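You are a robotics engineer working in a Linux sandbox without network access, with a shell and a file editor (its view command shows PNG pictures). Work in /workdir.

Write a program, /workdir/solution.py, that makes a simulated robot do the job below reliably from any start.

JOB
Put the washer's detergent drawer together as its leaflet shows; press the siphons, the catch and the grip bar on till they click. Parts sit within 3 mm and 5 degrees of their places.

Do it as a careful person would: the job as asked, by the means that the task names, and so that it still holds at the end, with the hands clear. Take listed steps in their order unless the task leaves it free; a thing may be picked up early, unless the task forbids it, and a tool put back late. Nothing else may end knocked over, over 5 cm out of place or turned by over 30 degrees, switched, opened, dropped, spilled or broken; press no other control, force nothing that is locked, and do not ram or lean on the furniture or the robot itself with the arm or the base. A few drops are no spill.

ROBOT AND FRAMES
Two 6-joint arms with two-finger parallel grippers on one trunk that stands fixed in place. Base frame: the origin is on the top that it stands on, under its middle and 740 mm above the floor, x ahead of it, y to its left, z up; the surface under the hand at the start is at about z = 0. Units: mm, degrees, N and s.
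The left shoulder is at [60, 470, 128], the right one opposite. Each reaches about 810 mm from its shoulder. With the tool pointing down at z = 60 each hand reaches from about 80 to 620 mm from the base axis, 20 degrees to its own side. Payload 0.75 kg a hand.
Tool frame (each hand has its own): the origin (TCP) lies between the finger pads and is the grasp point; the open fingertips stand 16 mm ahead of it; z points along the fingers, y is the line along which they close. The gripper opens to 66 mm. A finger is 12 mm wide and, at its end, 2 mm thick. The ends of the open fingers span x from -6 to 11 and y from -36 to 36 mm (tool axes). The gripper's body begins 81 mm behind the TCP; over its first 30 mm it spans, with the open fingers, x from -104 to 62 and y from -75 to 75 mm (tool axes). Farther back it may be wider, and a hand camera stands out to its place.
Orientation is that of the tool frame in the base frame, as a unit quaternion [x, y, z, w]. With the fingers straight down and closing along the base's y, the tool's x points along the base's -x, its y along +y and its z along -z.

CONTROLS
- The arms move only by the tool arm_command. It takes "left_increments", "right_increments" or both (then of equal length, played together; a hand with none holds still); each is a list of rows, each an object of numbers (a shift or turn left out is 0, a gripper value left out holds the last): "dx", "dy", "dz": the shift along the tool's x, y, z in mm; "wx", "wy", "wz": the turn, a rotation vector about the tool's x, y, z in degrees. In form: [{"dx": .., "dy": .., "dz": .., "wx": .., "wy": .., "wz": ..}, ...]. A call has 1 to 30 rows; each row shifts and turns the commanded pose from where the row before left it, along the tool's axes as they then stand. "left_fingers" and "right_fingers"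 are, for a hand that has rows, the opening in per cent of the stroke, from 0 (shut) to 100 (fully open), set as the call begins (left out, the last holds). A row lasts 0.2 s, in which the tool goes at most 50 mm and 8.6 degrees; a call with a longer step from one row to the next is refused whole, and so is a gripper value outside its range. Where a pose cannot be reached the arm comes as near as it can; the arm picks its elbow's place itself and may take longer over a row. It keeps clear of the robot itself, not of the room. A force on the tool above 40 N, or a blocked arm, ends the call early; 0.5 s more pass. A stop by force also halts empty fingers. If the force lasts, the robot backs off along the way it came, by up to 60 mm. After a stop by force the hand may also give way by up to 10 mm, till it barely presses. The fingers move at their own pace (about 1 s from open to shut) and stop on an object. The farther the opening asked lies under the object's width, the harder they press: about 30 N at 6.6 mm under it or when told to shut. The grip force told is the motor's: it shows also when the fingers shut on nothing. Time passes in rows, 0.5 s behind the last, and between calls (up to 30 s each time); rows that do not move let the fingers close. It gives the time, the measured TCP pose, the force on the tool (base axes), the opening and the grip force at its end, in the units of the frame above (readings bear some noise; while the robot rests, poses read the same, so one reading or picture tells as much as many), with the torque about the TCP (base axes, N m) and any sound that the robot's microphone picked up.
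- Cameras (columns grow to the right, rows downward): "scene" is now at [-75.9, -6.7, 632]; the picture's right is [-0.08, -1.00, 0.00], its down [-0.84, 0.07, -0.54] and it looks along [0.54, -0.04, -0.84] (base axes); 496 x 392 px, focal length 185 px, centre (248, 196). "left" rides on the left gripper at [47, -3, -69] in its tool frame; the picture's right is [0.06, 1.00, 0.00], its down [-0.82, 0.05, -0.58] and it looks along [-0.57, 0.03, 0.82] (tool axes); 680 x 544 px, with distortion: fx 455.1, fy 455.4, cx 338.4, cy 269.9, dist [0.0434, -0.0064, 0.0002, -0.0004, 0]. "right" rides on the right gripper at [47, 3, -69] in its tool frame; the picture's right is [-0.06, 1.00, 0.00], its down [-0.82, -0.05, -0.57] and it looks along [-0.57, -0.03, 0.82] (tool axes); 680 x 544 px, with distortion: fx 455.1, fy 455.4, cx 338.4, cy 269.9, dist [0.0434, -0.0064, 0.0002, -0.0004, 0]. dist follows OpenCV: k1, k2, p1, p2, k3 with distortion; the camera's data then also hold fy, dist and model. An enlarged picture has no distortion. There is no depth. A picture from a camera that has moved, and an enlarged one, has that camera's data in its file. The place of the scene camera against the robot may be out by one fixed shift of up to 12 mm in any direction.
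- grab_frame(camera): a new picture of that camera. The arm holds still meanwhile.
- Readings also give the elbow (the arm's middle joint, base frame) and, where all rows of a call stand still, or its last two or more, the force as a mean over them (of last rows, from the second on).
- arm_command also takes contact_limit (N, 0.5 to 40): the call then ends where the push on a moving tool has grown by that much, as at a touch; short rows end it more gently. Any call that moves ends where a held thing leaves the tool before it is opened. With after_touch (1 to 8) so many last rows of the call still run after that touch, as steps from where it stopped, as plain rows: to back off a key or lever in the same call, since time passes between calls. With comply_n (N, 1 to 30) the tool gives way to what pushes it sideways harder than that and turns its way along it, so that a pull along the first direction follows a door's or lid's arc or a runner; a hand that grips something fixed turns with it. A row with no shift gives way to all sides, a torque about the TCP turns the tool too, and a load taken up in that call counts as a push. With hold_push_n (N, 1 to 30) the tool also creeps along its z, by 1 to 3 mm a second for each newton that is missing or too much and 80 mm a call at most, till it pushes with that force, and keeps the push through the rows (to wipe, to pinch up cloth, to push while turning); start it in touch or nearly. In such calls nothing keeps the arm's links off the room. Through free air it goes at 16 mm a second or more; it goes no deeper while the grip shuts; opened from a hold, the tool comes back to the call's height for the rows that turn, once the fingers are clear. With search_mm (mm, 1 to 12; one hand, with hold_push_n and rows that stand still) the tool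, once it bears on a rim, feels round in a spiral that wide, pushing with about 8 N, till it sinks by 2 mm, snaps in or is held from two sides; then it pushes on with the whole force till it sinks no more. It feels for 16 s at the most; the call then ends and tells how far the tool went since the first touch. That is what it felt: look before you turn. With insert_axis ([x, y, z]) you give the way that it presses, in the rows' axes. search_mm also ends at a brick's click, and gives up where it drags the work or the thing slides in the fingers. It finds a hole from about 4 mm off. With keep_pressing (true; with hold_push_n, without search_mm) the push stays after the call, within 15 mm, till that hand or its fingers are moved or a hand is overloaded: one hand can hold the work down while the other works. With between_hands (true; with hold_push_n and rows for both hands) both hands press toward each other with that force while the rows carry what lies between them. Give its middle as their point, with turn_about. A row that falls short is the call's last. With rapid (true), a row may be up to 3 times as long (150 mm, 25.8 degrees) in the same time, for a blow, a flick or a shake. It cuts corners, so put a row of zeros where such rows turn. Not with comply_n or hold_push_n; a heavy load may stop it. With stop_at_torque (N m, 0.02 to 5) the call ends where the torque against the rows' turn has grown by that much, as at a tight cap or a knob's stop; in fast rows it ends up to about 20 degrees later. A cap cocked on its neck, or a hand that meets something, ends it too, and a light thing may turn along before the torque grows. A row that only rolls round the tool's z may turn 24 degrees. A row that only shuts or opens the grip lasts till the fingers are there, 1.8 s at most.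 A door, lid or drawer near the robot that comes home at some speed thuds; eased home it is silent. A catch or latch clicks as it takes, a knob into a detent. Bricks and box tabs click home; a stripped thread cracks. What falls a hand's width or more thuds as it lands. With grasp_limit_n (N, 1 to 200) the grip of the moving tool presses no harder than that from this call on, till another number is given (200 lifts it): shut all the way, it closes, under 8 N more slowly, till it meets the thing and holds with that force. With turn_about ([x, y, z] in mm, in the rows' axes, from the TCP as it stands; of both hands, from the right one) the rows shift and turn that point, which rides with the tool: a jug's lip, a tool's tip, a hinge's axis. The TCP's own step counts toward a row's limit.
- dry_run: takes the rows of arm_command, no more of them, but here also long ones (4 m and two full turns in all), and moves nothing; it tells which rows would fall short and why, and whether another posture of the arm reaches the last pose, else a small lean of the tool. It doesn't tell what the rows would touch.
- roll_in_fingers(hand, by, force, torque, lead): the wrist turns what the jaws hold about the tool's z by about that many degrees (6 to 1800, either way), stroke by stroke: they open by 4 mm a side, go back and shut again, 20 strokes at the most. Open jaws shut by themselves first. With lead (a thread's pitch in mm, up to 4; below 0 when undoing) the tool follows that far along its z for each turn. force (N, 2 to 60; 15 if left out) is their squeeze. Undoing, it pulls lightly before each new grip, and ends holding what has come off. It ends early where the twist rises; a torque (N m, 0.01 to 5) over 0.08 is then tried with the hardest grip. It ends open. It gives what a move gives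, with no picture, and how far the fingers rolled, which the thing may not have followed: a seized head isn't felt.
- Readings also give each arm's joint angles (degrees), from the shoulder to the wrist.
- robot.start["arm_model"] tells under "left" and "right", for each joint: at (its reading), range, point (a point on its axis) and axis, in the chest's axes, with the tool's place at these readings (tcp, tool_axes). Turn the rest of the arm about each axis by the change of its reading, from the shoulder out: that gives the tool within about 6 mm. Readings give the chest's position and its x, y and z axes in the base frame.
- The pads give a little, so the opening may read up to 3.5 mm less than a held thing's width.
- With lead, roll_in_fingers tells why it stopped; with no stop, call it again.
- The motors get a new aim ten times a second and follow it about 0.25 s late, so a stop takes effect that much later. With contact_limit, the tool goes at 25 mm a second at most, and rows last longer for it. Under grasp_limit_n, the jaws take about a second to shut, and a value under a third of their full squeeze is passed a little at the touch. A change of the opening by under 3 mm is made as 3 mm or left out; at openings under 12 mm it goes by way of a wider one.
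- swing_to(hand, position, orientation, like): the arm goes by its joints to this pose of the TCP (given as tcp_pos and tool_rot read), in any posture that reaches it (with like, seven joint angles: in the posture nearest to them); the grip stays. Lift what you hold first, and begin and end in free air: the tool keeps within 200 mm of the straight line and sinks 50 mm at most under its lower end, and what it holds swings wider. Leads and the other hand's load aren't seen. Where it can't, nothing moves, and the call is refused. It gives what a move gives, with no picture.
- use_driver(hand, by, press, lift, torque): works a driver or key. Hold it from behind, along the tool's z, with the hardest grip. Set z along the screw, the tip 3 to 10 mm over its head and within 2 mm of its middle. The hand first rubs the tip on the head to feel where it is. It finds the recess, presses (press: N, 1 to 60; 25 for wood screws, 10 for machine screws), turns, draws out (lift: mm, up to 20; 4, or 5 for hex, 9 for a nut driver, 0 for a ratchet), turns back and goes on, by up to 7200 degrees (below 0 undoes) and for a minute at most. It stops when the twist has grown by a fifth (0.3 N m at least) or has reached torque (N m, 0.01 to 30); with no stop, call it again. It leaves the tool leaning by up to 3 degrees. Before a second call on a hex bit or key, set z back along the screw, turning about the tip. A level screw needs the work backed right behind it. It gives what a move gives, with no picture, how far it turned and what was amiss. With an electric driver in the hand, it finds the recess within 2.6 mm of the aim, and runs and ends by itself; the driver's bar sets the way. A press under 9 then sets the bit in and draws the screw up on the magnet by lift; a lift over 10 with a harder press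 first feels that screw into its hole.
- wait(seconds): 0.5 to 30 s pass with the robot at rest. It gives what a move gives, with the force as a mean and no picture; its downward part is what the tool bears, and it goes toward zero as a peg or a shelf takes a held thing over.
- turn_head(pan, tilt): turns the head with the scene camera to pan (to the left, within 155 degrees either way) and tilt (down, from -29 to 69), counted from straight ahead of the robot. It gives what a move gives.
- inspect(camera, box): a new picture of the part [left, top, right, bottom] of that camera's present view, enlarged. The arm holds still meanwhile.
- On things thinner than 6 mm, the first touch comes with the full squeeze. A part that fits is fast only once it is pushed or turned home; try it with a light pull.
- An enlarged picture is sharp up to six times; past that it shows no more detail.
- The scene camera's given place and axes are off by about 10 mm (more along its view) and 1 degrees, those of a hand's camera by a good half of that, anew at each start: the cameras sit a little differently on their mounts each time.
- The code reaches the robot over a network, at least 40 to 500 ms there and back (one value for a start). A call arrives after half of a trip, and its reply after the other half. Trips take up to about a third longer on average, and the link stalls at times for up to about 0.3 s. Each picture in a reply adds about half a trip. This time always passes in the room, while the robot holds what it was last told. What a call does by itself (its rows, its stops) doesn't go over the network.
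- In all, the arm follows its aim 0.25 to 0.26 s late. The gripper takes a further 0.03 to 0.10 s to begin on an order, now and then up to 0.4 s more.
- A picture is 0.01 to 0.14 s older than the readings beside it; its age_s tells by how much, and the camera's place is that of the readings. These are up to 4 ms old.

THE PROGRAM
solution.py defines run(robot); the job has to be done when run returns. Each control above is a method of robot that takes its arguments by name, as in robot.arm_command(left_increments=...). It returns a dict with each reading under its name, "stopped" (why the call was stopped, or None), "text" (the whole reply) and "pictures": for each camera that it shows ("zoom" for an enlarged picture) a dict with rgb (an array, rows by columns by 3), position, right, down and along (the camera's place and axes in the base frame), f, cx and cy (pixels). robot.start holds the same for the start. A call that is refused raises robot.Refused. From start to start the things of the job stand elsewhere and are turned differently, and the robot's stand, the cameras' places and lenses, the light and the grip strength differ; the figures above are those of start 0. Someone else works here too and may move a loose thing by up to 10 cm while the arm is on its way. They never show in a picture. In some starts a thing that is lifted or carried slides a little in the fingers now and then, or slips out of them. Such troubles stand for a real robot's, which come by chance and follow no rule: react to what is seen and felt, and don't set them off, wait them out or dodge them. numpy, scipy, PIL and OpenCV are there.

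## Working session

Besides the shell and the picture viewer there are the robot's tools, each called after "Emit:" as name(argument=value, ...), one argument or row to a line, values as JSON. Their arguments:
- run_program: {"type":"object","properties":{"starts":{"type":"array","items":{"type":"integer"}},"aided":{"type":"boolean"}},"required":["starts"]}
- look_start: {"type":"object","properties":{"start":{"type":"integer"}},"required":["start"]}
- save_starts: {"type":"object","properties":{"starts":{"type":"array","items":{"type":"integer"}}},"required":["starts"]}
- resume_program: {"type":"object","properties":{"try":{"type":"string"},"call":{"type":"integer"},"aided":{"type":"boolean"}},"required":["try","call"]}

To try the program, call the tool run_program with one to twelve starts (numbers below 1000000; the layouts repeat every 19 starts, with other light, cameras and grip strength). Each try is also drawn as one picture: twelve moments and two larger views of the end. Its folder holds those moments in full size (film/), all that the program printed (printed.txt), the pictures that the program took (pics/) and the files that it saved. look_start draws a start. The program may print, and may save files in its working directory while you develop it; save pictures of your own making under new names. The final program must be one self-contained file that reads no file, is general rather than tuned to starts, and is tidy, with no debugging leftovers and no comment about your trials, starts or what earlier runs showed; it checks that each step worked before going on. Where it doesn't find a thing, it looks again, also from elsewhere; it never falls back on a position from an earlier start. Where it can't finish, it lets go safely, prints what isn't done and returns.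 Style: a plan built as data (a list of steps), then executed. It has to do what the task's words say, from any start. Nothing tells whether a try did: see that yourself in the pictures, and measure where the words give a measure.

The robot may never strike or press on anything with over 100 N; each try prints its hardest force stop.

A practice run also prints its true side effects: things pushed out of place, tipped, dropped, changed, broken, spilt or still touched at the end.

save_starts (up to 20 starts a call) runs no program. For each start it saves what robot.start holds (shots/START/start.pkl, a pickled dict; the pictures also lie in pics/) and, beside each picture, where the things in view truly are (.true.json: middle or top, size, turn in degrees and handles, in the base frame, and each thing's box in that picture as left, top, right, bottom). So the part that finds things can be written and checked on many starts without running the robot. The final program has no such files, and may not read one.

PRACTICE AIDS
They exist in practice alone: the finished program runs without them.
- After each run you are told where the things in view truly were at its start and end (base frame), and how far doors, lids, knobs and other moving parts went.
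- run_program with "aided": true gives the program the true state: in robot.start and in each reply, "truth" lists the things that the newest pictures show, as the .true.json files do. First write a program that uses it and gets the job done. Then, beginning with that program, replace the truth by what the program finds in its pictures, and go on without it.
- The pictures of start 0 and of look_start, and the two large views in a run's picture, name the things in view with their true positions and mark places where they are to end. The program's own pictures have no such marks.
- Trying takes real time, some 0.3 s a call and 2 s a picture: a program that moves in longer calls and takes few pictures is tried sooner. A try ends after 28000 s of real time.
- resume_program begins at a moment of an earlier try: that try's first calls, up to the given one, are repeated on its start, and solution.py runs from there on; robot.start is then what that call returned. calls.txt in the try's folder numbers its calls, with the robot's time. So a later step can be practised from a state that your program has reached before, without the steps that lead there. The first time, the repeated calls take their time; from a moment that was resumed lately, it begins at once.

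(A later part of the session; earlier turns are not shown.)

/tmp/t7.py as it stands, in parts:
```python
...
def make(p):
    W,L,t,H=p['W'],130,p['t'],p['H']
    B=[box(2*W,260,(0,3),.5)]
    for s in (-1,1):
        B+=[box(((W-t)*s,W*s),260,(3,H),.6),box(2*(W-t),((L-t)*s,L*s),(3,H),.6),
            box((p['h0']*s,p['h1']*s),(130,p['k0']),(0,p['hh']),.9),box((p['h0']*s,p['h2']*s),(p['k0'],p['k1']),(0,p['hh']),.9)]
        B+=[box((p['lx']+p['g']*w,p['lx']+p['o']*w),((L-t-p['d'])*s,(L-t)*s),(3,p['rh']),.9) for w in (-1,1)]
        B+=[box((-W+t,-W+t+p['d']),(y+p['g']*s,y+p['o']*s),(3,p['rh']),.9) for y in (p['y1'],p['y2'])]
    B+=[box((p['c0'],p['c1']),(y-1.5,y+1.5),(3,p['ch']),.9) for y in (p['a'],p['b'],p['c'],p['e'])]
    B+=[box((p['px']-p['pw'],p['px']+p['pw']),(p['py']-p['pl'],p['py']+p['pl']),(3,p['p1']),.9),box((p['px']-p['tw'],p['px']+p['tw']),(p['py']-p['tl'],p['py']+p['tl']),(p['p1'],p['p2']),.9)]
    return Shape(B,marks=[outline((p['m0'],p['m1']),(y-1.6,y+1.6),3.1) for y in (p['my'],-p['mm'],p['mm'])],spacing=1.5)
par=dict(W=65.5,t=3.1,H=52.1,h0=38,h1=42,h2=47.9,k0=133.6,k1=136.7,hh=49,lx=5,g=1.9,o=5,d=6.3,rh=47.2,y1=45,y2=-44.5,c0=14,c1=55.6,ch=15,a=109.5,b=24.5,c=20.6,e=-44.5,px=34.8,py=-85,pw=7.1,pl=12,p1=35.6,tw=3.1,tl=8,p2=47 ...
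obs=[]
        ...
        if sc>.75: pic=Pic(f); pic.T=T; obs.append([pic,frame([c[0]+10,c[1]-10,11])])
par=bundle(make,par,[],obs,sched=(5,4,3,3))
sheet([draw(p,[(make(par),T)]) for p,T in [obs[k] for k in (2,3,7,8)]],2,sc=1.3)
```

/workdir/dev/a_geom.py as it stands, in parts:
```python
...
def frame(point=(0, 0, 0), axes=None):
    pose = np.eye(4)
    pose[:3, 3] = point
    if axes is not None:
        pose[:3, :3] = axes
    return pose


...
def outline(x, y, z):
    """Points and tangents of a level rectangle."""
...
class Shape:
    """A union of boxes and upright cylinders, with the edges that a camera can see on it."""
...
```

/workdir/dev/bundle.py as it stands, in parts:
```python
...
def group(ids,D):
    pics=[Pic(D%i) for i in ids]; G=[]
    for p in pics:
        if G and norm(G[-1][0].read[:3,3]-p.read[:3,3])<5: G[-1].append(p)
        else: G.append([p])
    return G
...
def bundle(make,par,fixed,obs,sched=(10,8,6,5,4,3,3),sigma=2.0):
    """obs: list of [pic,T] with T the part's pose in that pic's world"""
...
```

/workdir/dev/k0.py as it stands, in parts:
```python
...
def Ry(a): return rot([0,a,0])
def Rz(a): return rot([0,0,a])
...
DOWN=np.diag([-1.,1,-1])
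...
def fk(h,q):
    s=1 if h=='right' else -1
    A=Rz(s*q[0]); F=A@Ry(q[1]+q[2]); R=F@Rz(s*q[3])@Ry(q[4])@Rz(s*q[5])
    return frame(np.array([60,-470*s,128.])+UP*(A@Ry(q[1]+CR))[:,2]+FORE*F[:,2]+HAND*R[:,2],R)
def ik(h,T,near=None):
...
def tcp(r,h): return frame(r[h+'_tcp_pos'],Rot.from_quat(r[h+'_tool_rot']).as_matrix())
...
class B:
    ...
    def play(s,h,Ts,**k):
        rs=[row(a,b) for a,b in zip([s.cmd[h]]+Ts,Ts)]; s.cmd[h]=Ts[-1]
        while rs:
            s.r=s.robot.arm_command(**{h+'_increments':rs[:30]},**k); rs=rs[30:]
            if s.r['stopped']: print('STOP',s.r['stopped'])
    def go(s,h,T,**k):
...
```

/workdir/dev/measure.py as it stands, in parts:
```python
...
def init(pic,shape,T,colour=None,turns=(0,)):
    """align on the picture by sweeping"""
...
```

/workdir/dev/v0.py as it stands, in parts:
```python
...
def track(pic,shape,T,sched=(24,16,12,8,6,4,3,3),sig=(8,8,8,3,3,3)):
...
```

View /tmp/m2.png

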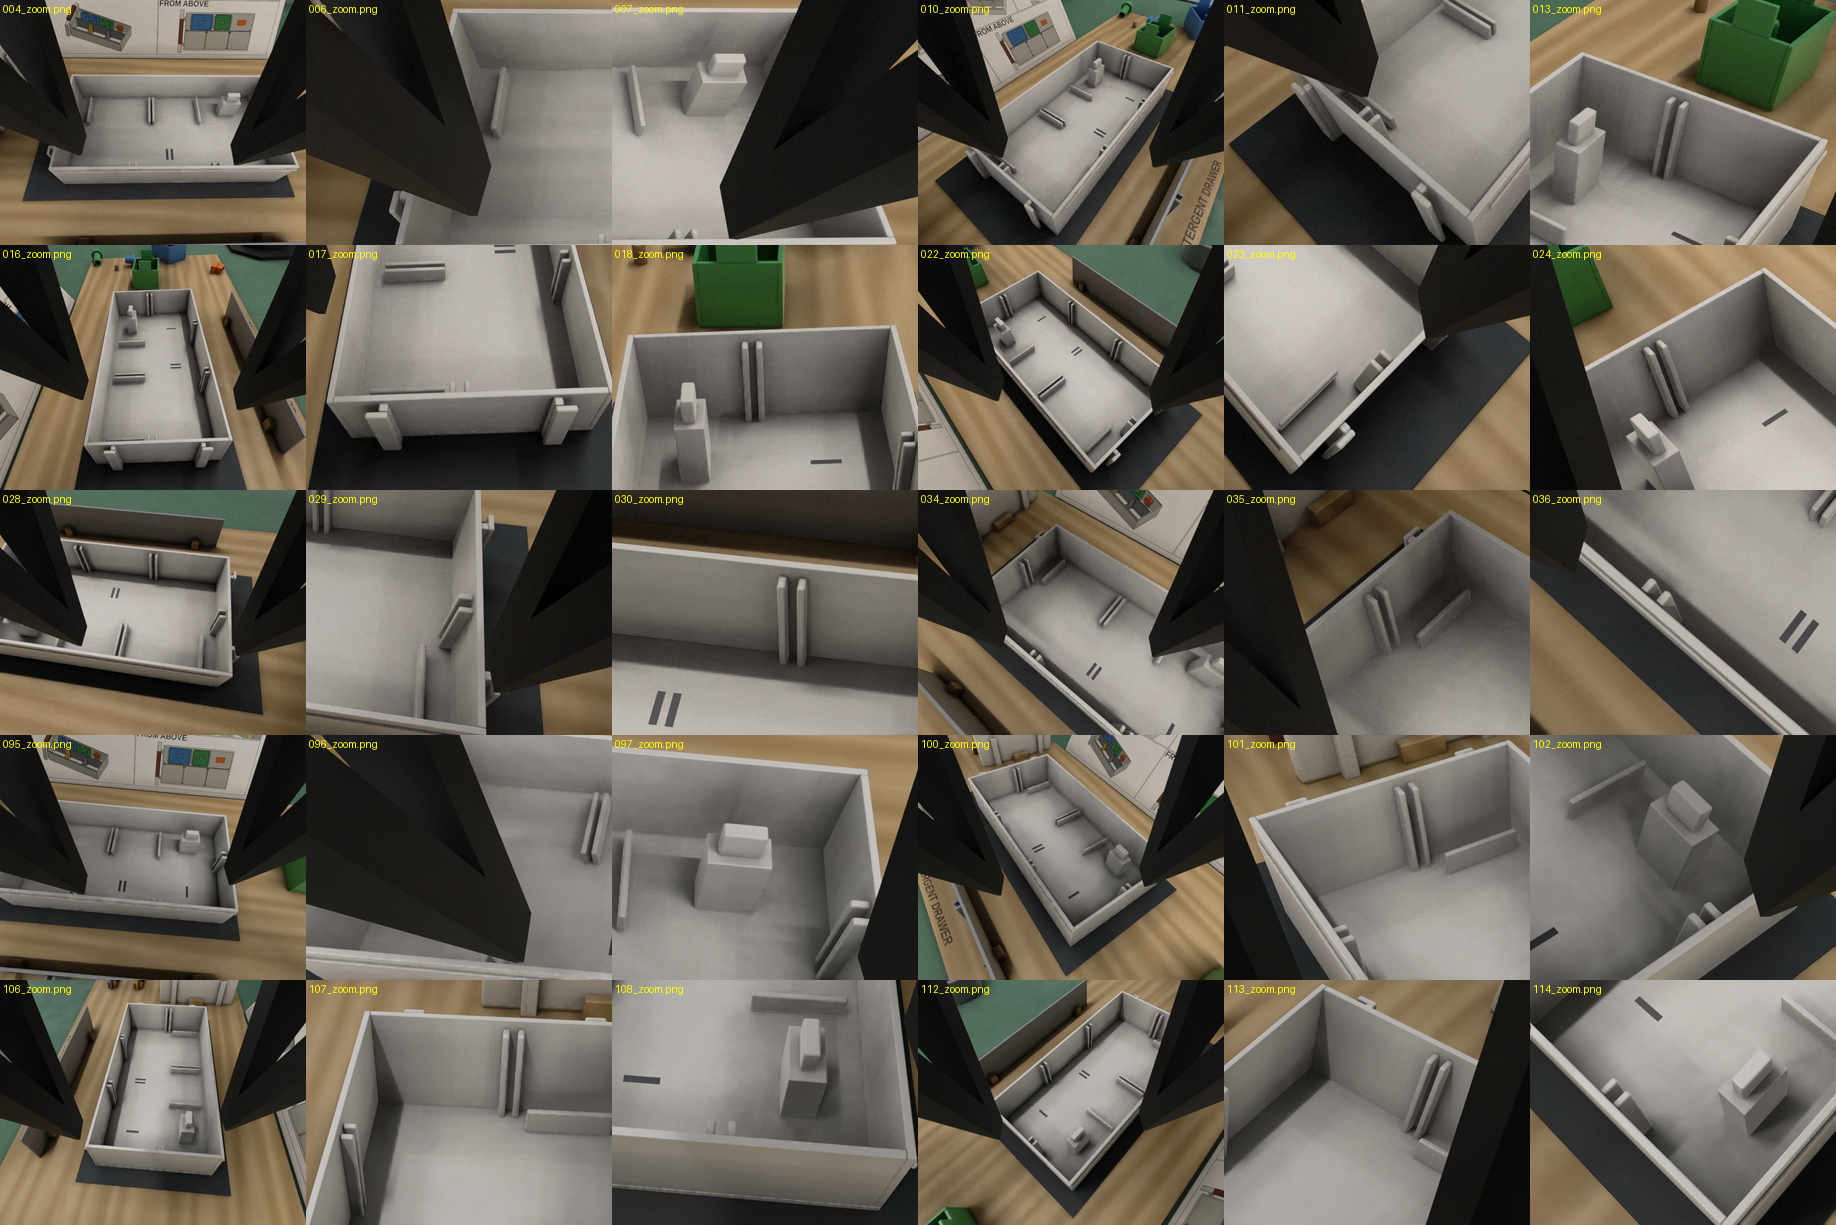

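```bash
cd /workdir; python3 - <<'E'
s=open('/tmp/t7.py').read()
s=s.replace("W,L,t,H=p['W'],130,p['t'],p['H']","W,L,t,H=p['W'],130,p['t'],52; F=p['F']; Z=p['Z']").replace("(0,3),.5)","(Z,F),.5)").replace("(3,","(F,").replace(",3.1) for",",F+.1) for").replace("(0,p['hh'])","(Z,p['hh'])")
s=s.replace("par=dict(W=65.5,t=3.1,H=52.1,h0=38,h1=42,h2=47.9,k0=133.6,k1=136.7,hh=49,lx=5,g=1.9,o=5,d=6.3,rh=47.2,y1=45,y2=-44.5,c0=14,c1=55.6,ch=15,a=109.5,b=24.5,c=20.6,e=-44.5,px=34.8,py=-85,pw=7.1,pl=12,p1=35.6,tw=3.1,tl=8,p2=47.6,","par=dict(W=66,t=3.1,F=4,Z=0,h0=38,h1=42,h2=47.9,k0=133.9,k1=137,hh=50,lx=5,g=1.9,o=5,d=6.3,rh=48,y1=45,y2=-45,c0=14,c1=55.6,ch=15.5,a=110,b=25.4,c=20.2,e=-44,px=35,py=-85,pw=7.1,pl=12,p1=36,tw=3.1,tl=8,p2=48,")
s=s.replace("par=bundle(","""sh=make(par)
for G in group([4,6,7,10,11,13,16,17,18,22,23,24,28,29,30,34,35,36,95,96,97,100,101,102,106,107,108,112,113,114],D):
    T=init(G[0],sh,frame([389,0,11]),None); T,sc=track(G[0],sh,T); print(round(sc,2),end=' ')
    if sc>.6:
        for p in G: obs.append([p,track(p,sh,T,(10,8,6,4),(1,1,1,.3,.3,.3))[0]])
par=bundle(""")
open('/tmp/t8.py','w').write(s)
E
time python3 /tmp/t8.py
```

```text
0.81 0.87 0.87 0.87 0.83 0.76 0.88 0.85 0.83 0.79 W=66.08 t=3.20 F=4.46 Z=1.04 h0=37.90 h1=42.04 h2=47.73 k0=133.93 k1=137.00 hh=50.13 lx=5.09 g=1.92 o=5.11 d=6.27 rh=47.96 y1=45.03 y2=-44.93 c0=14.12 c1=55.76 ch=15.95 a=110.00 b=25.78 c=20.19 e=-44.13 px=35.07 py=-84.91 pw=7.12 pl=12.05 p1=35.91 tw=3.04 tl=8.01 p2=47.89 m0=-37.44 m1=-22.03 my=-84.78 mm=3.18
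scores [0.92 0.83 0.89 0.81 0.85 0.92 0.83 0.88 0.83 0.84 0.85 0.76 0.86 0.84 0.88 0.83 0.8  0.88 0.79 0.84 0.76 0.85 0.85 0.86 0.82 0.49 0.79 0.88 0.73 0.89 0.88 0.84 0.92 0.88 0.6  0.78 0.84 0.73 0.91
 0.78 0.69 0.71 0.89 0.5  0.74 0.86 0.86 0.69 0.84 0.87 0.8  0.8  0.6  0.48]
real	1m35.955s
user	1m49.099s
sys	0m0.383s
```

```bash
cd /workdir; cat > dev/b_models.py <<'E'
# ---------------------------------------------------------------- the parts
# A part's z points up and its x and y lie along the body's once it is fitted.

SIGNS = (-1, 1)
BOARD_TOP, MAT_TOP = 9.0, 11.0
BOARD_X, BOARD_Y = (-178, 158), (-400, 420)
RACKS = {"long divider": (-134.5, 0), "liquid flap": (-70, 310), "short divider": (-130, 310)}


def body_shape():
    """The drawer body: x across it, y along it toward the front panel, z up from its underside."""
    boxes = [box(132, 260, (0.5, 4), 0.6)]
    for side in SIGNS:
        boxes += [box((62.9 * side, 66 * side), 260, (4, 52), 0.6),
                  box(125.8, (126.9 * side, 130 * side), (4, 52), 0.6),
                  box((38 * side, 42 * side), (130, 134), (0.5, 50), 0.9),
                  box((38 * side, 47.9 * side), (134, 137), (0.5, 50), 0.9)]
        boxes += [box((5 + 1.95 * way, 5 + 5.05 * way), (120.7 * side, 126.9 * side), (4, 48), 0.9) for way in SIGNS]
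        boxes += [box((-62.9, -56.7), (y + 1.95 * side, y + 5.05 * side), (4, 48), 0.9) for y in (-45, 45)]
    boxes += [box((14, 56), (y - 1.5, y + 1.5), (4, 16), 0.9) for y in (110, 26, 20, -44)]
    boxes += [box((28, 42), (-97, -73), (4, 36), 0.9), box((32, 38), (-93, -77), (36, 48), 0.9)]
    return Shape(boxes, marks=[outline((-37.5, -22), (y - 1.6, y + 1.6), 4.2) for y in (-84.8, -3.2, 3.2)])


def board_shape():
    """The board with its mat, racks and pegs, from the table's top under the middle of the drawer."""
    boxes = [box(BOARD_X, BOARD_Y, (0, BOARD_TOP), 1.0), box(170, (-150, 175), (BOARD_TOP, MAT_TOP), 0.3)]
    for side, end in itertools.product(SIGNS, SIGNS):
        for (x, y), half in zip(RACKS.values(), (95, 20, 20)):
            boxes.append(box((x + 2 * side, x + 10 * side), (y + end * half - 5, y + end * half + 5), (9, 23), 0.8))
    boxes += [box((45, 75), (241.5 + 8 * side, 241.5 + 16 * side), (9, 21), 0.8) for side in SIGNS]
    return Shape(boxes, [rod(4.4, (9, 23), x, -325, 1.0) for x in (-5, 85)], spacing=2.0)


def long_divider_shape():
    ribs = [box((-7.6, -1.5), (y + 1.95 * side, y + 5.05 * side), (0, 44), 0.9) for y in (-45, 45) for side in SIGNS]
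    return Shape([box(3, 253, (0, 48), 0.6)] + ribs)


def plate_shape():
    return Shape([box(65.1, 3, (0, 48), 0.6), box(24, 3, (48, 62), 0.6)], spacing=0.7)


def cup_shape(length):
    boxes, half = [box(54, length, (0, 3), 0.6)], length / 2
    for side in SIGNS:
        end = ((half - 3) * side, half * side)
        boxes += [box((24 * side, 27 * side), length, (3, 42), 0.6), box(48, end, (3, 42), 0.6),
                  box(24, end, (42, 60), 0.6)]
    return Shape(boxes, [rod(8, (3, 6)), rod(5, (6, 38), chamfer=0.9)])


def siphon_shape():
    return Shape(rods=[rod(8.5, (0, 32)), rod(14, (32, 35)), rod(8, (35, 53), chamfer=1.6)], spacing=0.8)


def catch_shape():
    return Shape([box(13, 23, (0, 13), 0.7), box(18, 32, (13, 24.3), 0.7)],
                 marks=[outline((-3.7, 3.7), (-8.5, 8.5), -0.01)], spacing=0.5)


def panel_shape():
    boxes = [box(152, 14, (0, 66), 2.5)]
    for side in SIGNS:
        boxes += [box((48.5 * side, 52 * side), (-11, -7), (0, 50), 0.6),
                  box((42.5 * side, 52 * side), (-14, -11), (0, 50), 0.6)]
    return Shape(boxes, [rod(3, (66, 74), 30 * side, 0, 1.0) for side in SIGNS])


def bar_shape():
    return Shape([box(90, 16, (0, 15), 1.0)], spacing=0.7)

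E
cat > /tmp/x1.py <<'E'
import pickle
def run(robot):
    b=B(robot); log=[]
    b.go('left',frame([250,400,300],DOWN))
    h='right'; T=frame([400,-20,140],Rz(-30)@DOWN); b.go(h,T); q0=ik(h,T)
    amp=np.array([.6,.9,1.6,1.0,1.0,1.0])
    def rec(tag):
        r=b.r; log.append((tag,r['time_s'],ik(h,b.cmd[h]),ik(h,tcp(r,h)),r[h+'_joint angles'],r[h+'_wrist_force'],r[h+'_moment'],r[h+'_tcp_pos'],r[h+'_tool_rot']))
    rec('a')
    for u in list(np.linspace(0,1,11))+['w']*3+list(np.linspace(1,-1,21))+['w']*3+list(np.linspace(-1,1,11))+[0]+['w']*3:
        if u=='w': b.r=robot.wait(seconds=4); rec('w')
        else: b.play(h,[fk(h,q0+amp*u)]); rec('s')
    print(b.r['text'])
    pickle.dump(log,open('log.pkl','wb'))
E
cat dev/k0.py /tmp/x1.py > solution.py
```

```text
(no output)
```

Emit:
run_program(
  starts=[0,1,2,3],
)

```text
start 0: the program ran to its end; ended at 96 s after 55 calls; force stops 0; side effects: none; picture: runs/010_start0/film.png
truly, at the start (base frame, mm): long divider middle [251.0, 0.0, 33.0], turned -90.0 degrees; short divider middle [259.0, 310.0, 40.0], turned -90.0 degrees; liquid flap middle [319.0, 310.0, 40.0], turned -90.0 degrees; softener cup middle [343.0, -392.0, 39.0], turned -58.0 degrees; bleach cup middle [400.0, -258.0, 39.0], turned -94.0 degrees; front panel middle [449.0, 239.0, 46.0], turned -90.0 degrees; softener siphon middle [427.0, -345.0, 22.0], turned -104.0 degrees; bleach siphon middle [529.0, -379.0, 22.0], turned 24.0 degrees; release catch middle [233.0, -298.0, 18.0], turned 58.0 degrees; grip bar middle [419.0, 287.0, 17.0], turned -104.0 degrees; drawer body middle [389.0, 3.0, 37.0], turned -90.0 degrees; detergent drawer board middle [379.0, 10.0, 12.0], turned -90.0 degrees; detergent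 drawer leaflet middle [649.0, 10.0, 133.0], turned -90.0 degrees
truly, at the end (base frame, mm): long divider middle [251.0, 0.0, 33.0], turned -90.0 degrees; short divider middle [259.0, 310.0, 40.0], turned -90.0 degrees; liquid flap middle [319.0, 310.0, 40.0], turned -90.0 degrees; softener cup middle [343.0, -392.0, 39.0], turned -58.0 degrees; bleach cup middle [400.0, -258.0, 39.0], turned -94.0 degrees; front panel middle [449.0, 239.0, 46.0], turned -90.0 degrees; bleach siphon middle [529.0, -379.0, 22.0], turned 24.0 degrees; release catch middle [233.0, -298.0, 18.0], turned 58.0 degrees; grip bar middle [419.0, 287.0, 17.0], turned -104.0 degrees; drawer body middle [389.0, 3.0, 37.0], turned -90.0 degrees; detergent drawer board middle [379.0, 10.0, 12.0], turned -90.0 degrees; detergent drawer leaflet middle [649.0, 10.0, 133.0], turned -90.0 degrees
time_s: 95.9
left_tcp_pos: [249.7, 402.1, 301.0]
left_tool_rot: [0.0, 1.0, -0.008, 0.001]
left_wrist_force: [-0.5, 0.2, 0.6]
left_mean force: [0.37, -0.17, 0.08]
left_moment: [0.0, 0.01, 0.03]
left_finger_gap: 66.0
left_grip_force: 0.1
left_joint angles: [18.8, -28.1, 0.0, 102.7, 0.9, 105.1, 19.0]
left_elbow: [-24.0, 498.9, 421.1]
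right_tcp_pos: [400.7, -18.9, 133.6]
right_tool_rot: [0.261, 0.965, -0.007, -0.001]
right_wrist_force: [-1.2, -1.8, -1.3]
right_mean force: [-1.12, -1.36, -1.28]
right_moment: [0.12, -0.02, 0.01]
right_finger_gap: 66.0
right_grip_force: 0.2
right_joint angles: [53.0, 54.5, 0.0, 20.2, -0.2, 106.2, 83.2]
right_elbow: [228.2, -247.1, 253.9]
chest position: [0.1, 0.0, 128.2]
chest axes: [[1.0, 0.0, 0.0], [0.0, 1.0, 0.0], [0.0, 0.0, 1.0]]
head pan, tilt: [-4.6, 57.3]

start 1: the program ran to its end; ended at 96 s after 55 calls; force stops 0; side effects: none; picture: runs/010_start1/film.png
truly, at the start (base frame, mm): long divider middle [251.0, 0.0, 33.0], turned -90.0 degrees; short divider middle [259.0, 310.0, 40.0], turned -90.0 degrees; liquid flap middle [319.0, 310.0, 40.0], turned -90.0 degrees; softener cup middle [555.0, -363.0, 38.0], turned -173.0 degrees; bleach cup middle [384.0, -230.0, 39.0], turned -90.0 degrees; front panel middle [411.0, 398.0, 46.0], turned 93.0 degrees; softener siphon middle [437.0, -467.0, 13.0], turned 87.0 degrees; bleach siphon middle [461.0, -405.0, 16.0], turned -38.0 degrees; release catch middle [323.0, -272.0, 18.0], turned 178.0 degrees; grip bar middle [555.0, 291.0, 15.0], turned -104.0 degrees; drawer body middle [389.0, 4.0, 37.0], turned -90.0 degrees; detergent drawer board middle [379.0, 10.0, 12.0], turned -90.0 degrees; detergent drawer leaflet middle [649.0, 10.0, 133.0], turned -90.0 degrees
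truly, at the end (base frame, mm): long divider middle [251.0, 0.0, 33.0], turned -90.0 degrees; short divider middle [259.0, 310.0, 40.0], turned -90.0 degrees; liquid flap middle [319.0, 310.0, 40.0], turned -90.0 degrees; softener cup middle [555.0, -363.0, 38.0], turned -173.0 degrees; bleach cup middle [384.0, -230.0, 39.0], turned -90.0 degrees; front panel middle [411.0, 398.0, 46.0], turned 93.0 degrees; release catch middle [323.0, -272.0, 18.0], turned 178.0 degrees; grip bar middle [555.0, 291.0, 15.0], turned -104.0 degrees; drawer body middle [389.0, 4.0, 37.0], turned -90.0 degrees; detergent drawer board middle [379.0, 10.0, 12.0], turned -90.0 degrees; detergent drawer leaflet middle [649.0, 10.0, 133.0], turned -90.0 degrees
time_s: 96.0
left_tcp_pos: [246.3, 400.6, 298.9]
left_tool_rot: [-0.002, 1.0, -0.009, -0.002]
left_wrist_force: [0.3, -0.4, 0.2]
left_mean force: [0.52, -0.1, 0.14]
left_moment: [-0.01, 0.01, 0.02]
left_finger_gap: 65.9
left_grip_force: 0.1
left_joint angles: [19.4, -28.6, 0.0, 103.4, 1.1, 105.1, 19.8]
left_elbow: [-25.9, 499.9, 420.0]
right_tcp_pos: [400.5, -18.2, 136.1]
right_tool_rot: [0.261, 0.965, -0.005, -0.001]
right_wrist_force: [-2.4, -3.1, 0.2]
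right_mean force: [-2.7, -3.28, -0.58]
right_moment: [0.06, -0.03, -0.03]
right_finger_gap: 65.9
right_grip_force: 0.1
right_joint angles: [53.0, 55.1, 0.0, 18.5, -0.1, 107.0, 83.1]
right_elbow: [228.0, -246.0, 250.9]
chest position: [-0.0, -0.0, 128.0]
chest axes: [[1.0, 0.0, 0.0], [0.0, 1.0, 0.0], [0.0, 0.0, 1.0]]
head pan, tilt: [-2.9, 51.4]

start 2: the program ran to its end; ended at 84 s after 55 calls; force stops 0; side effects: none; picture: runs/010_start2/film.png
truly, at the start (base frame, mm): long divider middle [251.0, 0.0, 33.0], turned -90.0 degrees; short divider middle [259.0, 310.0, 40.0], turned -90.0 degrees; liquid flap middle [319.0, 310.0, 40.0], turned -90.0 degrees; softener cup middle [357.0, -397.0, 39.0], turned 151.0 degrees; bleach cup middle [384.0, -230.0, 39.0], turned -90.0 degrees; front panel middle [432.0, 262.0, 46.0], turned -72.0 degrees; softener siphon middle [479.0, -253.0, 22.0], turned -71.0 degrees; bleach siphon middle [505.0, -376.0, 22.0], turned -70.0 degrees; release catch middle [175.0, -49.0, 9.0], turned -143.0 degrees; grip bar middle [494.0, 388.0, 17.0], turned 158.0 degrees; drawer body middle [389.0, 3.0, 37.0], turned -90.0 degrees; detergent drawer board middle [379.0, 10.0, 12.0], turned -90.0 degrees; detergent drawer leaflet middle [649.0, 10.0, 133.0], turned -90.0 degrees
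truly, at the end (base frame, mm): long divider middle [251.0, 0.0, 33.0], turned -90.0 degrees; short divider middle [259.0, 310.0, 40.0], turned -90.0 degrees; liquid flap middle [319.0, 310.0, 40.0], turned -90.0 degrees; softener cup middle [357.0, -397.0, 39.0], turned 151.0 degrees; bleach cup middle [384.0, -230.0, 39.0], turned -90.0 degrees; front panel middle [432.0, 262.0, 46.0], turned -72.0 degrees; softener siphon middle [479.0, -253.0, 22.0], turned -71.0 degrees; release catch middle [175.0, -49.0, 9.0], turned -143.0 degrees; grip bar middle [494.0, 388.0, 17.0], turned 158.0 degrees; drawer body middle [389.0, 3.0, 37.0], turned -90.0 degrees; detergent drawer board middle [379.0, 10.0, 12.0], turned -90.0 degrees; detergent drawer leaflet middle [649.0, 10.0, 133.0], turned -90.0 degrees
time_s: 83.7
left_tcp_pos: [248.7, 402.0, 298.9]
left_tool_rot: [-0.001, 1.0, -0.006, 0.001]
left_wrist_force: [1.5, -1.0, -0.7]
left_mean force: [0.72, -0.26, 0.11]
left_moment: [0.0, 0.02, 0.02]
left_finger_gap: 66.0
left_grip_force: 0.0
left_joint angles: [19.2, -28.4, 0.0, 103.2, 0.7, 104.8, 19.4]
left_elbow: [-24.9, 499.9, 419.9]
right_tcp_pos: [399.9, -19.3, 128.3]
right_tool_rot: [0.26, 0.966, -0.009, -0.004]
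right_wrist_force: [4.4, 5.9, 1.5]
right_mean force: [5.64, 8.0, 1.32]
right_moment: [-0.08, 0.11, -0.02]
right_finger_gap: 66.0
right_grip_force: 0.1
right_joint angles: [52.9, 53.6, 0.0, 22.9, 0.2, 104.6, 83.0]
right_elbow: [226.9, -249.0, 258.2]
chest position: [-0.0, -0.1, 127.9]
chest axes: [[1.0, 0.0, 0.0], [0.0, 1.0, 0.0], [0.0, 0.0, 1.0]]
head pan, tilt: [-3.8, 58.9]

start 3: the program ran to its end; ended at 98 s after 55 calls; force stops 0; side effects: none; picture: runs/010_start3/film.png
truly, at the start (base frame, mm): long divider middle [251.0, -50.0, 33.0], turned -90.0 degrees; short divider middle [259.0, 260.0, 40.0], turned -90.0 degrees; liquid flap middle [319.0, 260.0, 40.0], turned -90.0 degrees; softener cup middle [507.0, -341.0, 39.0], turned 90.0 degrees; bleach cup middle [390.0, -324.0, 39.0], turned 177.0 degrees; front panel middle [422.0, 219.0, 46.0], turned 160.0 degrees; softener siphon middle [399.0, -467.0, 16.0], turned -101.0 degrees; bleach siphon middle [353.0, -420.0, 22.0], turned 27.0 degrees; release catch middle [210.0, 36.0, 18.0], turned 35.0 degrees; grip bar middle [389.0, 355.0, 17.0], turned -161.0 degrees; drawer body middle [389.0, -47.0, 37.0], turned -90.0 degrees; detergent drawer board middle [379.0, -40.0, 12.0], turned -90.0 degrees; detergent drawer leaflet middle [649.0, -40.0, 133.0], turned -90.0 degrees
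truly, at the end (base frame, mm): long divider middle [251.0, -50.0, 33.0], turned -90.0 degrees; short divider middle [259.0, 260.0, 40.0], turned -90.0 degrees; liquid flap middle [319.0, 260.0, 40.0], turned -90.0 degrees; softener cup middle [507.0, -341.0, 39.0], turned 90.0 degrees; bleach cup middle [390.0, -324.0, 39.0], turned 177.0 degrees; front panel middle [422.0, 219.0, 46.0], turned 160.0 degrees; release catch middle [210.0, 36.0, 18.0], turned 35.0 degrees; grip bar middle [389.0, 355.0, 17.0], turned -161.0 degrees; drawer body middle [389.0, -47.0, 37.0], turned -90.0 degrees; detergent drawer board middle [379.0, -40.0, 12.0], turned -90.0 degrees; detergent drawer leaflet middle [649.0, -40.0, 133.0], turned -90.0 degrees
time_s: 97.4
left_tcp_pos: [248.7, 402.1, 299.4]
left_tool_rot: [-0.003, 1.0, -0.008, -0.001]
left_wrist_force: [0.1, -0.4, 0.0]
left_mean force: [0.3, -0.15, 0.17]
left_moment: [0.01, -0.04, 0.03]
left_finger_gap: 65.9
left_grip_force: 0.1
left_joint angles: [18.9, -28.2, 0.0, 103.0, 0.9, 105.1, 19.4]
left_elbow: [-24.9, 498.9, 420.9]
right_tcp_pos: [400.7, -18.9, 130.7]
right_tool_rot: [0.26, 0.965, -0.01, 0.0]
right_wrist_force: [-0.1, 0.1, -1.3]
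right_mean force: [-0.97, -0.76, -1.43]
right_moment: [0.13, -0.01, 0.0]
right_finger_gap: 65.9
right_grip_force: 0.0
right_joint angles: [53.1, 54.5, 0.0, 20.7, -0.3, 105.9, 83.1]
right_elbow: [227.8, -247.0, 253.8]
chest position: [-0.1, -0.1, 127.9]
chest axes: [[1.0, 0.0, 0.0], [0.0, 1.0, 0.0], [0.0, 0.0, 1.0]]
head pan, tilt: [-4.9, 55.2]
```

```bash
cd /workdir; cat > /tmp/t9.py <<'E'
import pickle,numpy as np
np.set_printoptions(precision=2,suppress=True,linewidth=200)
for s in (0,2):
    L=pickle.load(open(f'/workdir/runs/010_start{s}/log.pkl','rb')); q0=L[0][2]
    print(s,L[0][7],L[0][8])
    for tag,t,c,q,j,F,M,p,r in L: print(tag,'%5.1f'%t,(c-q0)[[0,2]],q-q0,np.array(F))
E
python3 /tmp/t9.py
```

```text
0 [398.3, -22.0, 140.6] [0.258, 0.966, -0.005, -0.001]
a   5.3 [0. 0.] [ 0.05 -0.39  0.64 -0.11  0.32 -0.07] [-10.  -14.5  -4.3]
s   6.3 [0. 0.] [ 0.05 -0.2  -0.2  -0.09  0.61 -0.07] [-10.1 -13.5  -4.9]
s   7.6 [0.06 0.16] [ 0.14  0.38  0.56 -0.13 -0.01  0.01] [1.2 0.1 1.2]
s   8.8 [0.12 0.32] [ 0.12  0.74 -1.29  0.02  1.43  0.03] [ -9.9 -14.4  -4.5]
s   9.8 [0.18 0.48] [ 0.14  1.35  0.63 -0.09  0.09  0.02] [ 9.3 12.4  3.5]
s  10.8 [0.24 0.64] [0.19 1.16 0.32 0.13 0.68 0.02] [ -8.1 -10.9  -3.5]
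s  11.9 [0.3 0.8] [0.2  1.63 0.34 0.29 0.73 0.43] [ 9.1 12.   2.8]
s  12.9 [0.36 0.96] [0.19 1.46 0.39 0.55 0.83 0.59] [-2.9 -6.3 -2.7]
s  13.9 [0.42 1.12] [ 0.28  1.79 -1.4   0.61  2.18  0.71] [ -9.3 -14.5  -4.3]
s  15.0 [0.48 1.28] [0.36 1.63 0.02 0.54 1.4  0.77] [ -7.8 -12.1  -3.5]
s  16.2 [0.54 1.44] [0.49 2.38 0.69 0.73 1.4  0.82] [-6.5 -8.1 -3.9]
s  17.2 [0.6 1.6] [ 0.52  2.49 -1.34  0.85  2.74  0.9 ] [ -8.9 -12.4  -3.5]
w  22.0 [0.6 1.6] [ 0.58  2.35 -1.15  0.78  2.54  0.83] [-6.3 -9.1 -2.3]
w  26.9 [0.6 1.6] [ 0.63  2.54 -1.51  0.78  2.7   0.89] [-4.1 -7.  -1.2]
w  31.7 [0.6 1.6] [ 0.65  2.46 -1.31  0.78  2.58  0.91] [-3.2 -4.9 -1.6]
s  32.7 [0.6 1.6] [ 0.66  2.52 -1.39  0.78  2.62  0.91] [-3.5 -3.7 -1.1]
s  33.7 [0.54 1.44] [ 0.61  3.57 -1.68  0.83  2.98  0.87] [ 6.9 10.   1.8]
s  34.7 [0.48 1.28] [ 0.62  3.35 -2.35  0.7   2.95  0.85] [-6.6 -9.6 -3.8]
s  35.7 [0.42 1.12] [ 0.61  3.35 -0.5   0.56  1.42  0.79] [12.3 17.3  1.1]
s  36.8 [0.36 0.96] [ 0.57  2.48 -2.34  0.48  2.75  0.75] [ -8.7 -11.9  -3.6]
s  38.0 [0.3 0.8] [ 0.44  2.97 -1.93  0.61  2.15  0.5 ] [ 8.5 11.6  3. ]
s  39.0 [0.24 0.64] [ 0.39  2.37 -1.77  0.45  2.04  0.53] [-6.9 -9.5 -4.2]
s  40.0 [0.18 0.48] [ 0.21  2.64 -1.23  0.44  1.23  0.34] [ 8.5 12.1  1.4]
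s  41.0 [0.12 0.32] [ 0.23  2.3  -0.02  0.17  0.38  0.17] [12.5 15.5  2.4]
s  42.1 [0.06 0.16] [ 0.17  1.69 -2.51  0.24  1.77  0.14] [ -9.5 -12.4  -4.4]
s  43.2 [0. 0.] [ 0.13  2.03 -2.7  -0.14  1.6  -0.  ] [5.2 7.8 2.4]
s  44.4 [-0.06 -0.16] [ 0.09  2.61 -1.54 -0.16  0.85 -0.04] [12.  16.   2.6]
s  45.4 [-0.12 -0.32] [-0.02  1.79 -0.91 -0.14  0.06 -0.14] [10.2 15.3  2. ]
s  46.5 [-0.18 -0.48] [-0.17  2.14 -3.63 -0.09  1.7  -0.29] [-1.  -1.   0.3]
s  47.6 [-0.24 -0.64] [-0.19  1.47 -2.97 -0.15  0.94 -0.32] [3.2 4.7 1.7]
s  48.6 [-0.3 -0.8] [-0.21  1.74 -3.22 -0.41  0.94 -0.3 ] [ 0.7  0.1 -0.6]
s  49.6 [-0.36 -0.96] [-0.22  1.85 -2.03 -0.5  -0.14 -0.33] [11.3 15.3  1.4]Traceback (most recent call last):
  File "/tmp/t9.py", line 6, in <module>
    for tag,t,c,q,j,F,M,p,r in L: print(tag,'%5.1f'%t,(c-q0)[[0,2]],q-q0,np.array(F))
                                                                    ~^~~
TypeError: unsupported operand type(s) for -: 'NoneType' and 'float'
```

```bash
cd /workdir; cat > /tmp/t9.py <<'E'
import pickle,numpy as np
np.set_printoptions(precision=2,suppress=True,linewidth=200)
for s in (0,):
    L=pickle.load(open(f'/workdir/runs/010_start{s}/log.pkl','rb')); q0=L[0][2]
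    print(s,q0)
    for tag,t,c,q,j,F,M,p,r in L[:30]: print(tag,'%5.1f'%t,None if c is None else (c-q0)[[0,2]],np.array(j)[[0,1,3,4,5,6]]-q0,np.array(F),p)
E
python3 /tmp/t9.py
```

```text
0 [ 52.93  52.07  23.47  -0.   104.46  82.93]
a   5.3 [0. 0.] [ 0.07 -0.07  0.23  0.    0.54 -0.13] [-10.  -14.5  -4.3] [398.3, -22.0, 140.6]
s   6.3 [0. 0.] [ 0.07 -0.07 -0.37 -0.1   0.64 -0.13] [-10.1 -13.5  -4.9] [398.8, -21.3, 143.0]
s   7.6 [0.06 0.16] [ 0.07  0.33  0.73 -0.1  -0.16 -0.03] [1.2 0.1 1.2] [398.6, -20.4, 133.4]
s   8.8 [0.12 0.32] [ 0.07  0.63 -0.97  0.    1.14 -0.03] [ -9.9 -14.4  -4.5] [397.8, -20.9, 139.3]
s   9.8 [0.18 0.48] [ 0.07  1.63  0.33  0.    0.24 -0.03] [ 9.3 12.4  3.5] [398.2, -20.7, 123.6]
s  10.8 [0.24 0.64] [ 0.17  1.03  0.63  0.2   0.44 -0.03] [ -8.1 -10.9  -3.5] [396.4, -21.0, 127.1]
s  11.9 [0.3 0.8] [0.17 1.63 0.53 0.3  0.54 0.37] [ 9.1 12.   2.8] [395.7, -20.8, 122.3]
s  12.9 [0.36 0.96] [0.17 1.43 0.63 0.6  0.64 0.57] [-2.9 -6.3 -2.7] [394.8, -20.7, 123.8]
s  13.9 [0.42 1.12] [ 0.27  1.73 -1.17  0.6   1.94  0.67] [ -9.3 -14.5  -4.3] [393.6, -20.6, 129.6]
s  15.0 [0.48 1.28] [ 0.37  1.83 -0.17  0.6   1.44  0.77] [ -7.8 -12.1  -3.5] [392.8, -20.6, 124.1]
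s  16.2 [0.54 1.44] [0.47 2.43 0.63 0.8  1.34 0.77] [-6.5 -8.1 -3.9] [390.3, -20.9, 113.5]
s  17.2 [0.6 1.6] [ 0.57  2.13 -0.57  0.9   2.24  0.87] [ -8.9 -12.4  -3.5] [389.8, -20.4, 122.6]
w  22.0 [0.6 1.6] [ 0.57  2.23 -0.77  0.8   2.24  0.87] [-6.3 -9.1 -2.3] [389.7, -20.0, 123.0]
w  26.9 [0.6 1.6] [ 0.57  2.33 -0.87  0.8   2.34  0.87] [-4.1 -7.  -1.2] [389.4, -19.5, 122.9]
w  31.7 [0.6 1.6] [ 0.67  2.33 -0.97  0.8   2.34  0.87] [-3.2 -4.9 -1.6] [389.2, -19.4, 122.7]
s  32.7 [0.6 1.6] [ 0.67  2.33 -0.97  0.8   2.34  0.87] [-3.5 -3.7 -1.1] [389.2, -19.3, 122.6]
s  33.7 [0.54 1.44] [ 0.67  3.63 -1.67  0.8   2.94  0.87] [ 6.9 10.   1.8] [389.0, -20.1, 113.8]
s  34.7 [0.48 1.28] [ 0.67  3.13 -1.87  0.7   2.54  0.87] [-6.6 -9.6 -3.8] [390.3, -19.0, 119.2]
s  35.7 [0.42 1.12] [ 0.57  3.43 -0.57  0.6   1.44  0.67] [12.3 17.3  1.1] [391.3, -18.5, 109.8]
s  36.8 [0.36 0.96] [ 0.57  2.33 -1.87  0.6   2.44  0.67] [ -8.7 -11.9  -3.6] [391.7, -19.1, 127.6]
s  38.0 [0.3 0.8] [ 0.47  2.83 -1.47  0.6   1.84  0.57] [ 8.5 11.6  3. ] [393.1, -18.7, 120.7]
s  39.0 [0.24 0.64] [ 0.37  2.43 -1.77  0.5   1.94  0.47] [-6.9 -9.5 -4.2] [393.9, -19.2, 125.8]
s  40.0 [0.18 0.48] [ 0.27  2.83 -1.47  0.4   1.24  0.27] [ 8.5 12.1  1.4] [396.3, -19.0, 120.3]
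s  41.0 [0.12 0.32] [ 0.17  2.63 -0.57  0.2   0.64  0.17] [12.5 15.5  2.4] [397.0, -19.3, 117.5]
s  42.1 [0.06 0.16] [ 0.17  1.63 -2.37  0.2   1.64  0.07] [ -9.5 -12.4  -4.4] [397.7, -18.9, 136.0]
s  43.2 [0. 0.] [ 0.07  2.23 -3.07  0.    1.74 -0.03] [5.2 7.8 2.4] [399.7, -19.1, 133.6]
s  44.4 [-0.06 -0.16] [ 0.07  2.53 -1.27 -0.1   0.54 -0.13] [12.  16.   2.6] [400.1, -19.3, 122.1]
s  45.4 [-0.12 -0.32] [-0.03  2.23 -1.67 -0.1   0.44 -0.13] [10.2 15.3  2. ] [401.7, -18.8, 127.0]
s  46.5 [-0.18 -0.48] [-0.13  1.73 -2.77 -0.1   1.14 -0.33] [-1.  -1.   0.3] [402.9, -19.5, 137.2]
s  47.6 [-0.24 -0.64] [-0.23  1.63 -3.17 -0.1   1.04 -0.33] [3.2 4.7 1.7] [403.9, -18.8, 140.5]
```

```bash
cd /workdir; cat > /tmp/x1.py <<'E'
import pickle
def run(robot):
    b=B(robot); log=[]
    b.go('left',frame([250,400,300],DOWN))
    h='right'; q0=np.array([53,22,82,0,46.,0]); T=fk(h,q0); 
    q0=ik(h,frame([400,-20,100],Rz(53)@Ry(-30)@DOWN)); T=fk(h,q0); b.go(h,T)
    amp=np.array([.6,.9,1.6,1.0,1.0,1.0])
    def rec(tag):
        r=b.r; log.append((tag,r['time_s'],ik(h,b.cmd[h]),ik(h,tcp(r,h)),r[h+'_joint angles'],r[h+'_wrist_force'],r[h+'_moment'],r[h+'_tcp_pos'],r[h+'_tool_rot']))
    rec('a')
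    for u in [0]*5+list(np.linspace(0,1,11))+[1]*3+['w']*2+list(np.linspace(1,-1,21))+['w']*2+list(np.linspace(-1,1,11))+[0]+['w']*2:
        if u=='w': b.r=robot.wait(seconds=4); rec('w')
        else: b.play(h,[fk(h,q0+amp*u)]); rec('s')
    pickle.dump(log,open('log.pkl','wb'))
E
cat dev/k0.py /tmp/x1.py > solution.py
```

```text
(no output)
```

Emit:
run_program(
  starts=[0,2],
  aided=true,
)

```text
start 0: the program ran to its end; ended at 88 s after 60 calls; force stops 0; side effects: none; picture: runs/011_start0/film.png
truly, at the start (base frame, mm): long divider middle [251.0, 0.0, 33.0], turned -90.0 degrees; short divider middle [259.0, 310.0, 40.0], turned -90.0 degrees; liquid flap middle [319.0, 310.0, 40.0], turned -90.0 degrees; softener cup middle [343.0, -392.0, 39.0], turned -58.0 degrees; bleach cup middle [400.0, -258.0, 39.0], turned -94.0 degrees; front panel middle [449.0, 239.0, 46.0], turned -90.0 degrees; softener siphon middle [427.0, -345.0, 22.0], turned -104.0 degrees; bleach siphon middle [529.0, -379.0, 22.0], turned 24.0 degrees; release catch middle [233.0, -298.0, 18.0], turned 58.0 degrees; grip bar middle [419.0, 287.0, 17.0], turned -104.0 degrees; drawer body middle [389.0, 3.0, 37.0], turned -90.0 degrees; detergent drawer board middle [379.0, 10.0, 12.0], turned -90.0 degrees; detergent drawer leaflet middle [649.0, 10.0, 133.0], turned -90.0 degrees
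truly, at the end (base frame, mm): long divider middle [251.0, 0.0, 33.0], turned -90.0 degrees; short divider middle [259.0, 310.0, 40.0], turned -90.0 degrees; liquid flap middle [319.0, 310.0, 40.0], turned -90.0 degrees; softener cup middle [343.0, -392.0, 39.0], turned -58.0 degrees; bleach cup middle [400.0, -258.0, 39.0], turned -94.0 degrees; front panel middle [449.0, 239.0, 46.0], turned -90.0 degrees; softener siphon middle [427.0, -345.0, 22.0], turned -104.0 degrees; release catch middle [233.0, -298.0, 18.0], turned 58.0 degrees; grip bar middle [419.0, 287.0, 17.0], turned -104.0 degrees; drawer body middle [389.0, 3.0, 37.0], turned -90.0 degrees; detergent drawer board middle [379.0, 10.0, 12.0], turned -90.0 degrees; detergent drawer leaflet middle [649.0, 10.0, 133.0], turned -90.0 degrees

start 2: the program ran to its end; ended at 76 s after 60 calls; force stops 0; side effects: none; picture: runs/011_start2/film.png
truly, at the start (base frame, mm): long divider middle [251.0, 0.0, 33.0], turned -90.0 degrees; short divider middle [259.0, 310.0, 40.0], turned -90.0 degrees; liquid flap middle [319.0, 310.0, 40.0], turned -90.0 degrees; softener cup middle [357.0, -397.0, 39.0], turned 151.0 degrees; bleach cup middle [384.0, -230.0, 39.0], turned -90.0 degrees; front panel middle [432.0, 262.0, 46.0], turned -72.0 degrees; softener siphon middle [479.0, -253.0, 22.0], turned -71.0 degrees; bleach siphon middle [505.0, -376.0, 22.0], turned -70.0 degrees; release catch middle [175.0, -49.0, 9.0], turned -143.0 degrees; grip bar middle [494.0, 388.0, 17.0], turned 158.0 degrees; drawer body middle [389.0, 3.0, 37.0], turned -90.0 degrees; detergent drawer board middle [379.0, 10.0, 12.0], turned -90.0 degrees; detergent drawer leaflet middle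 [649.0, 10.0, 133.0], turned -90.0 degrees
truly, at the end (base frame, mm): long divider middle [251.0, 0.0, 33.0], turned -90.0 degrees; short divider middle [259.0, 310.0, 40.0], turned -90.0 degrees; liquid flap middle [319.0, 310.0, 40.0], turned -90.0 degrees; softener cup middle [357.0, -397.0, 39.0], turned 151.0 degrees; bleach cup middle [384.0, -230.0, 39.0], turned -90.0 degrees; front panel middle [432.0, 262.0, 46.0], turned -72.0 degrees; softener siphon middle [479.0, -253.0, 22.0], turned -71.0 degrees; bleach siphon middle [505.0, -376.0, 22.0], turned -70.0 degrees; release catch middle [175.0, -49.0, 9.0], turned -143.0 degrees; grip bar middle [494.0, 388.0, 17.0], turned 158.0 degrees; drawer body middle [389.0, 3.0, 37.0], turned -90.0 degrees; detergent drawer board middle [379.0, 10.0, 12.0], turned -90.0 degrees; detergent drawer leaflet middle [649.0, 10.0, 133.0], turned -90.0 degrees
```

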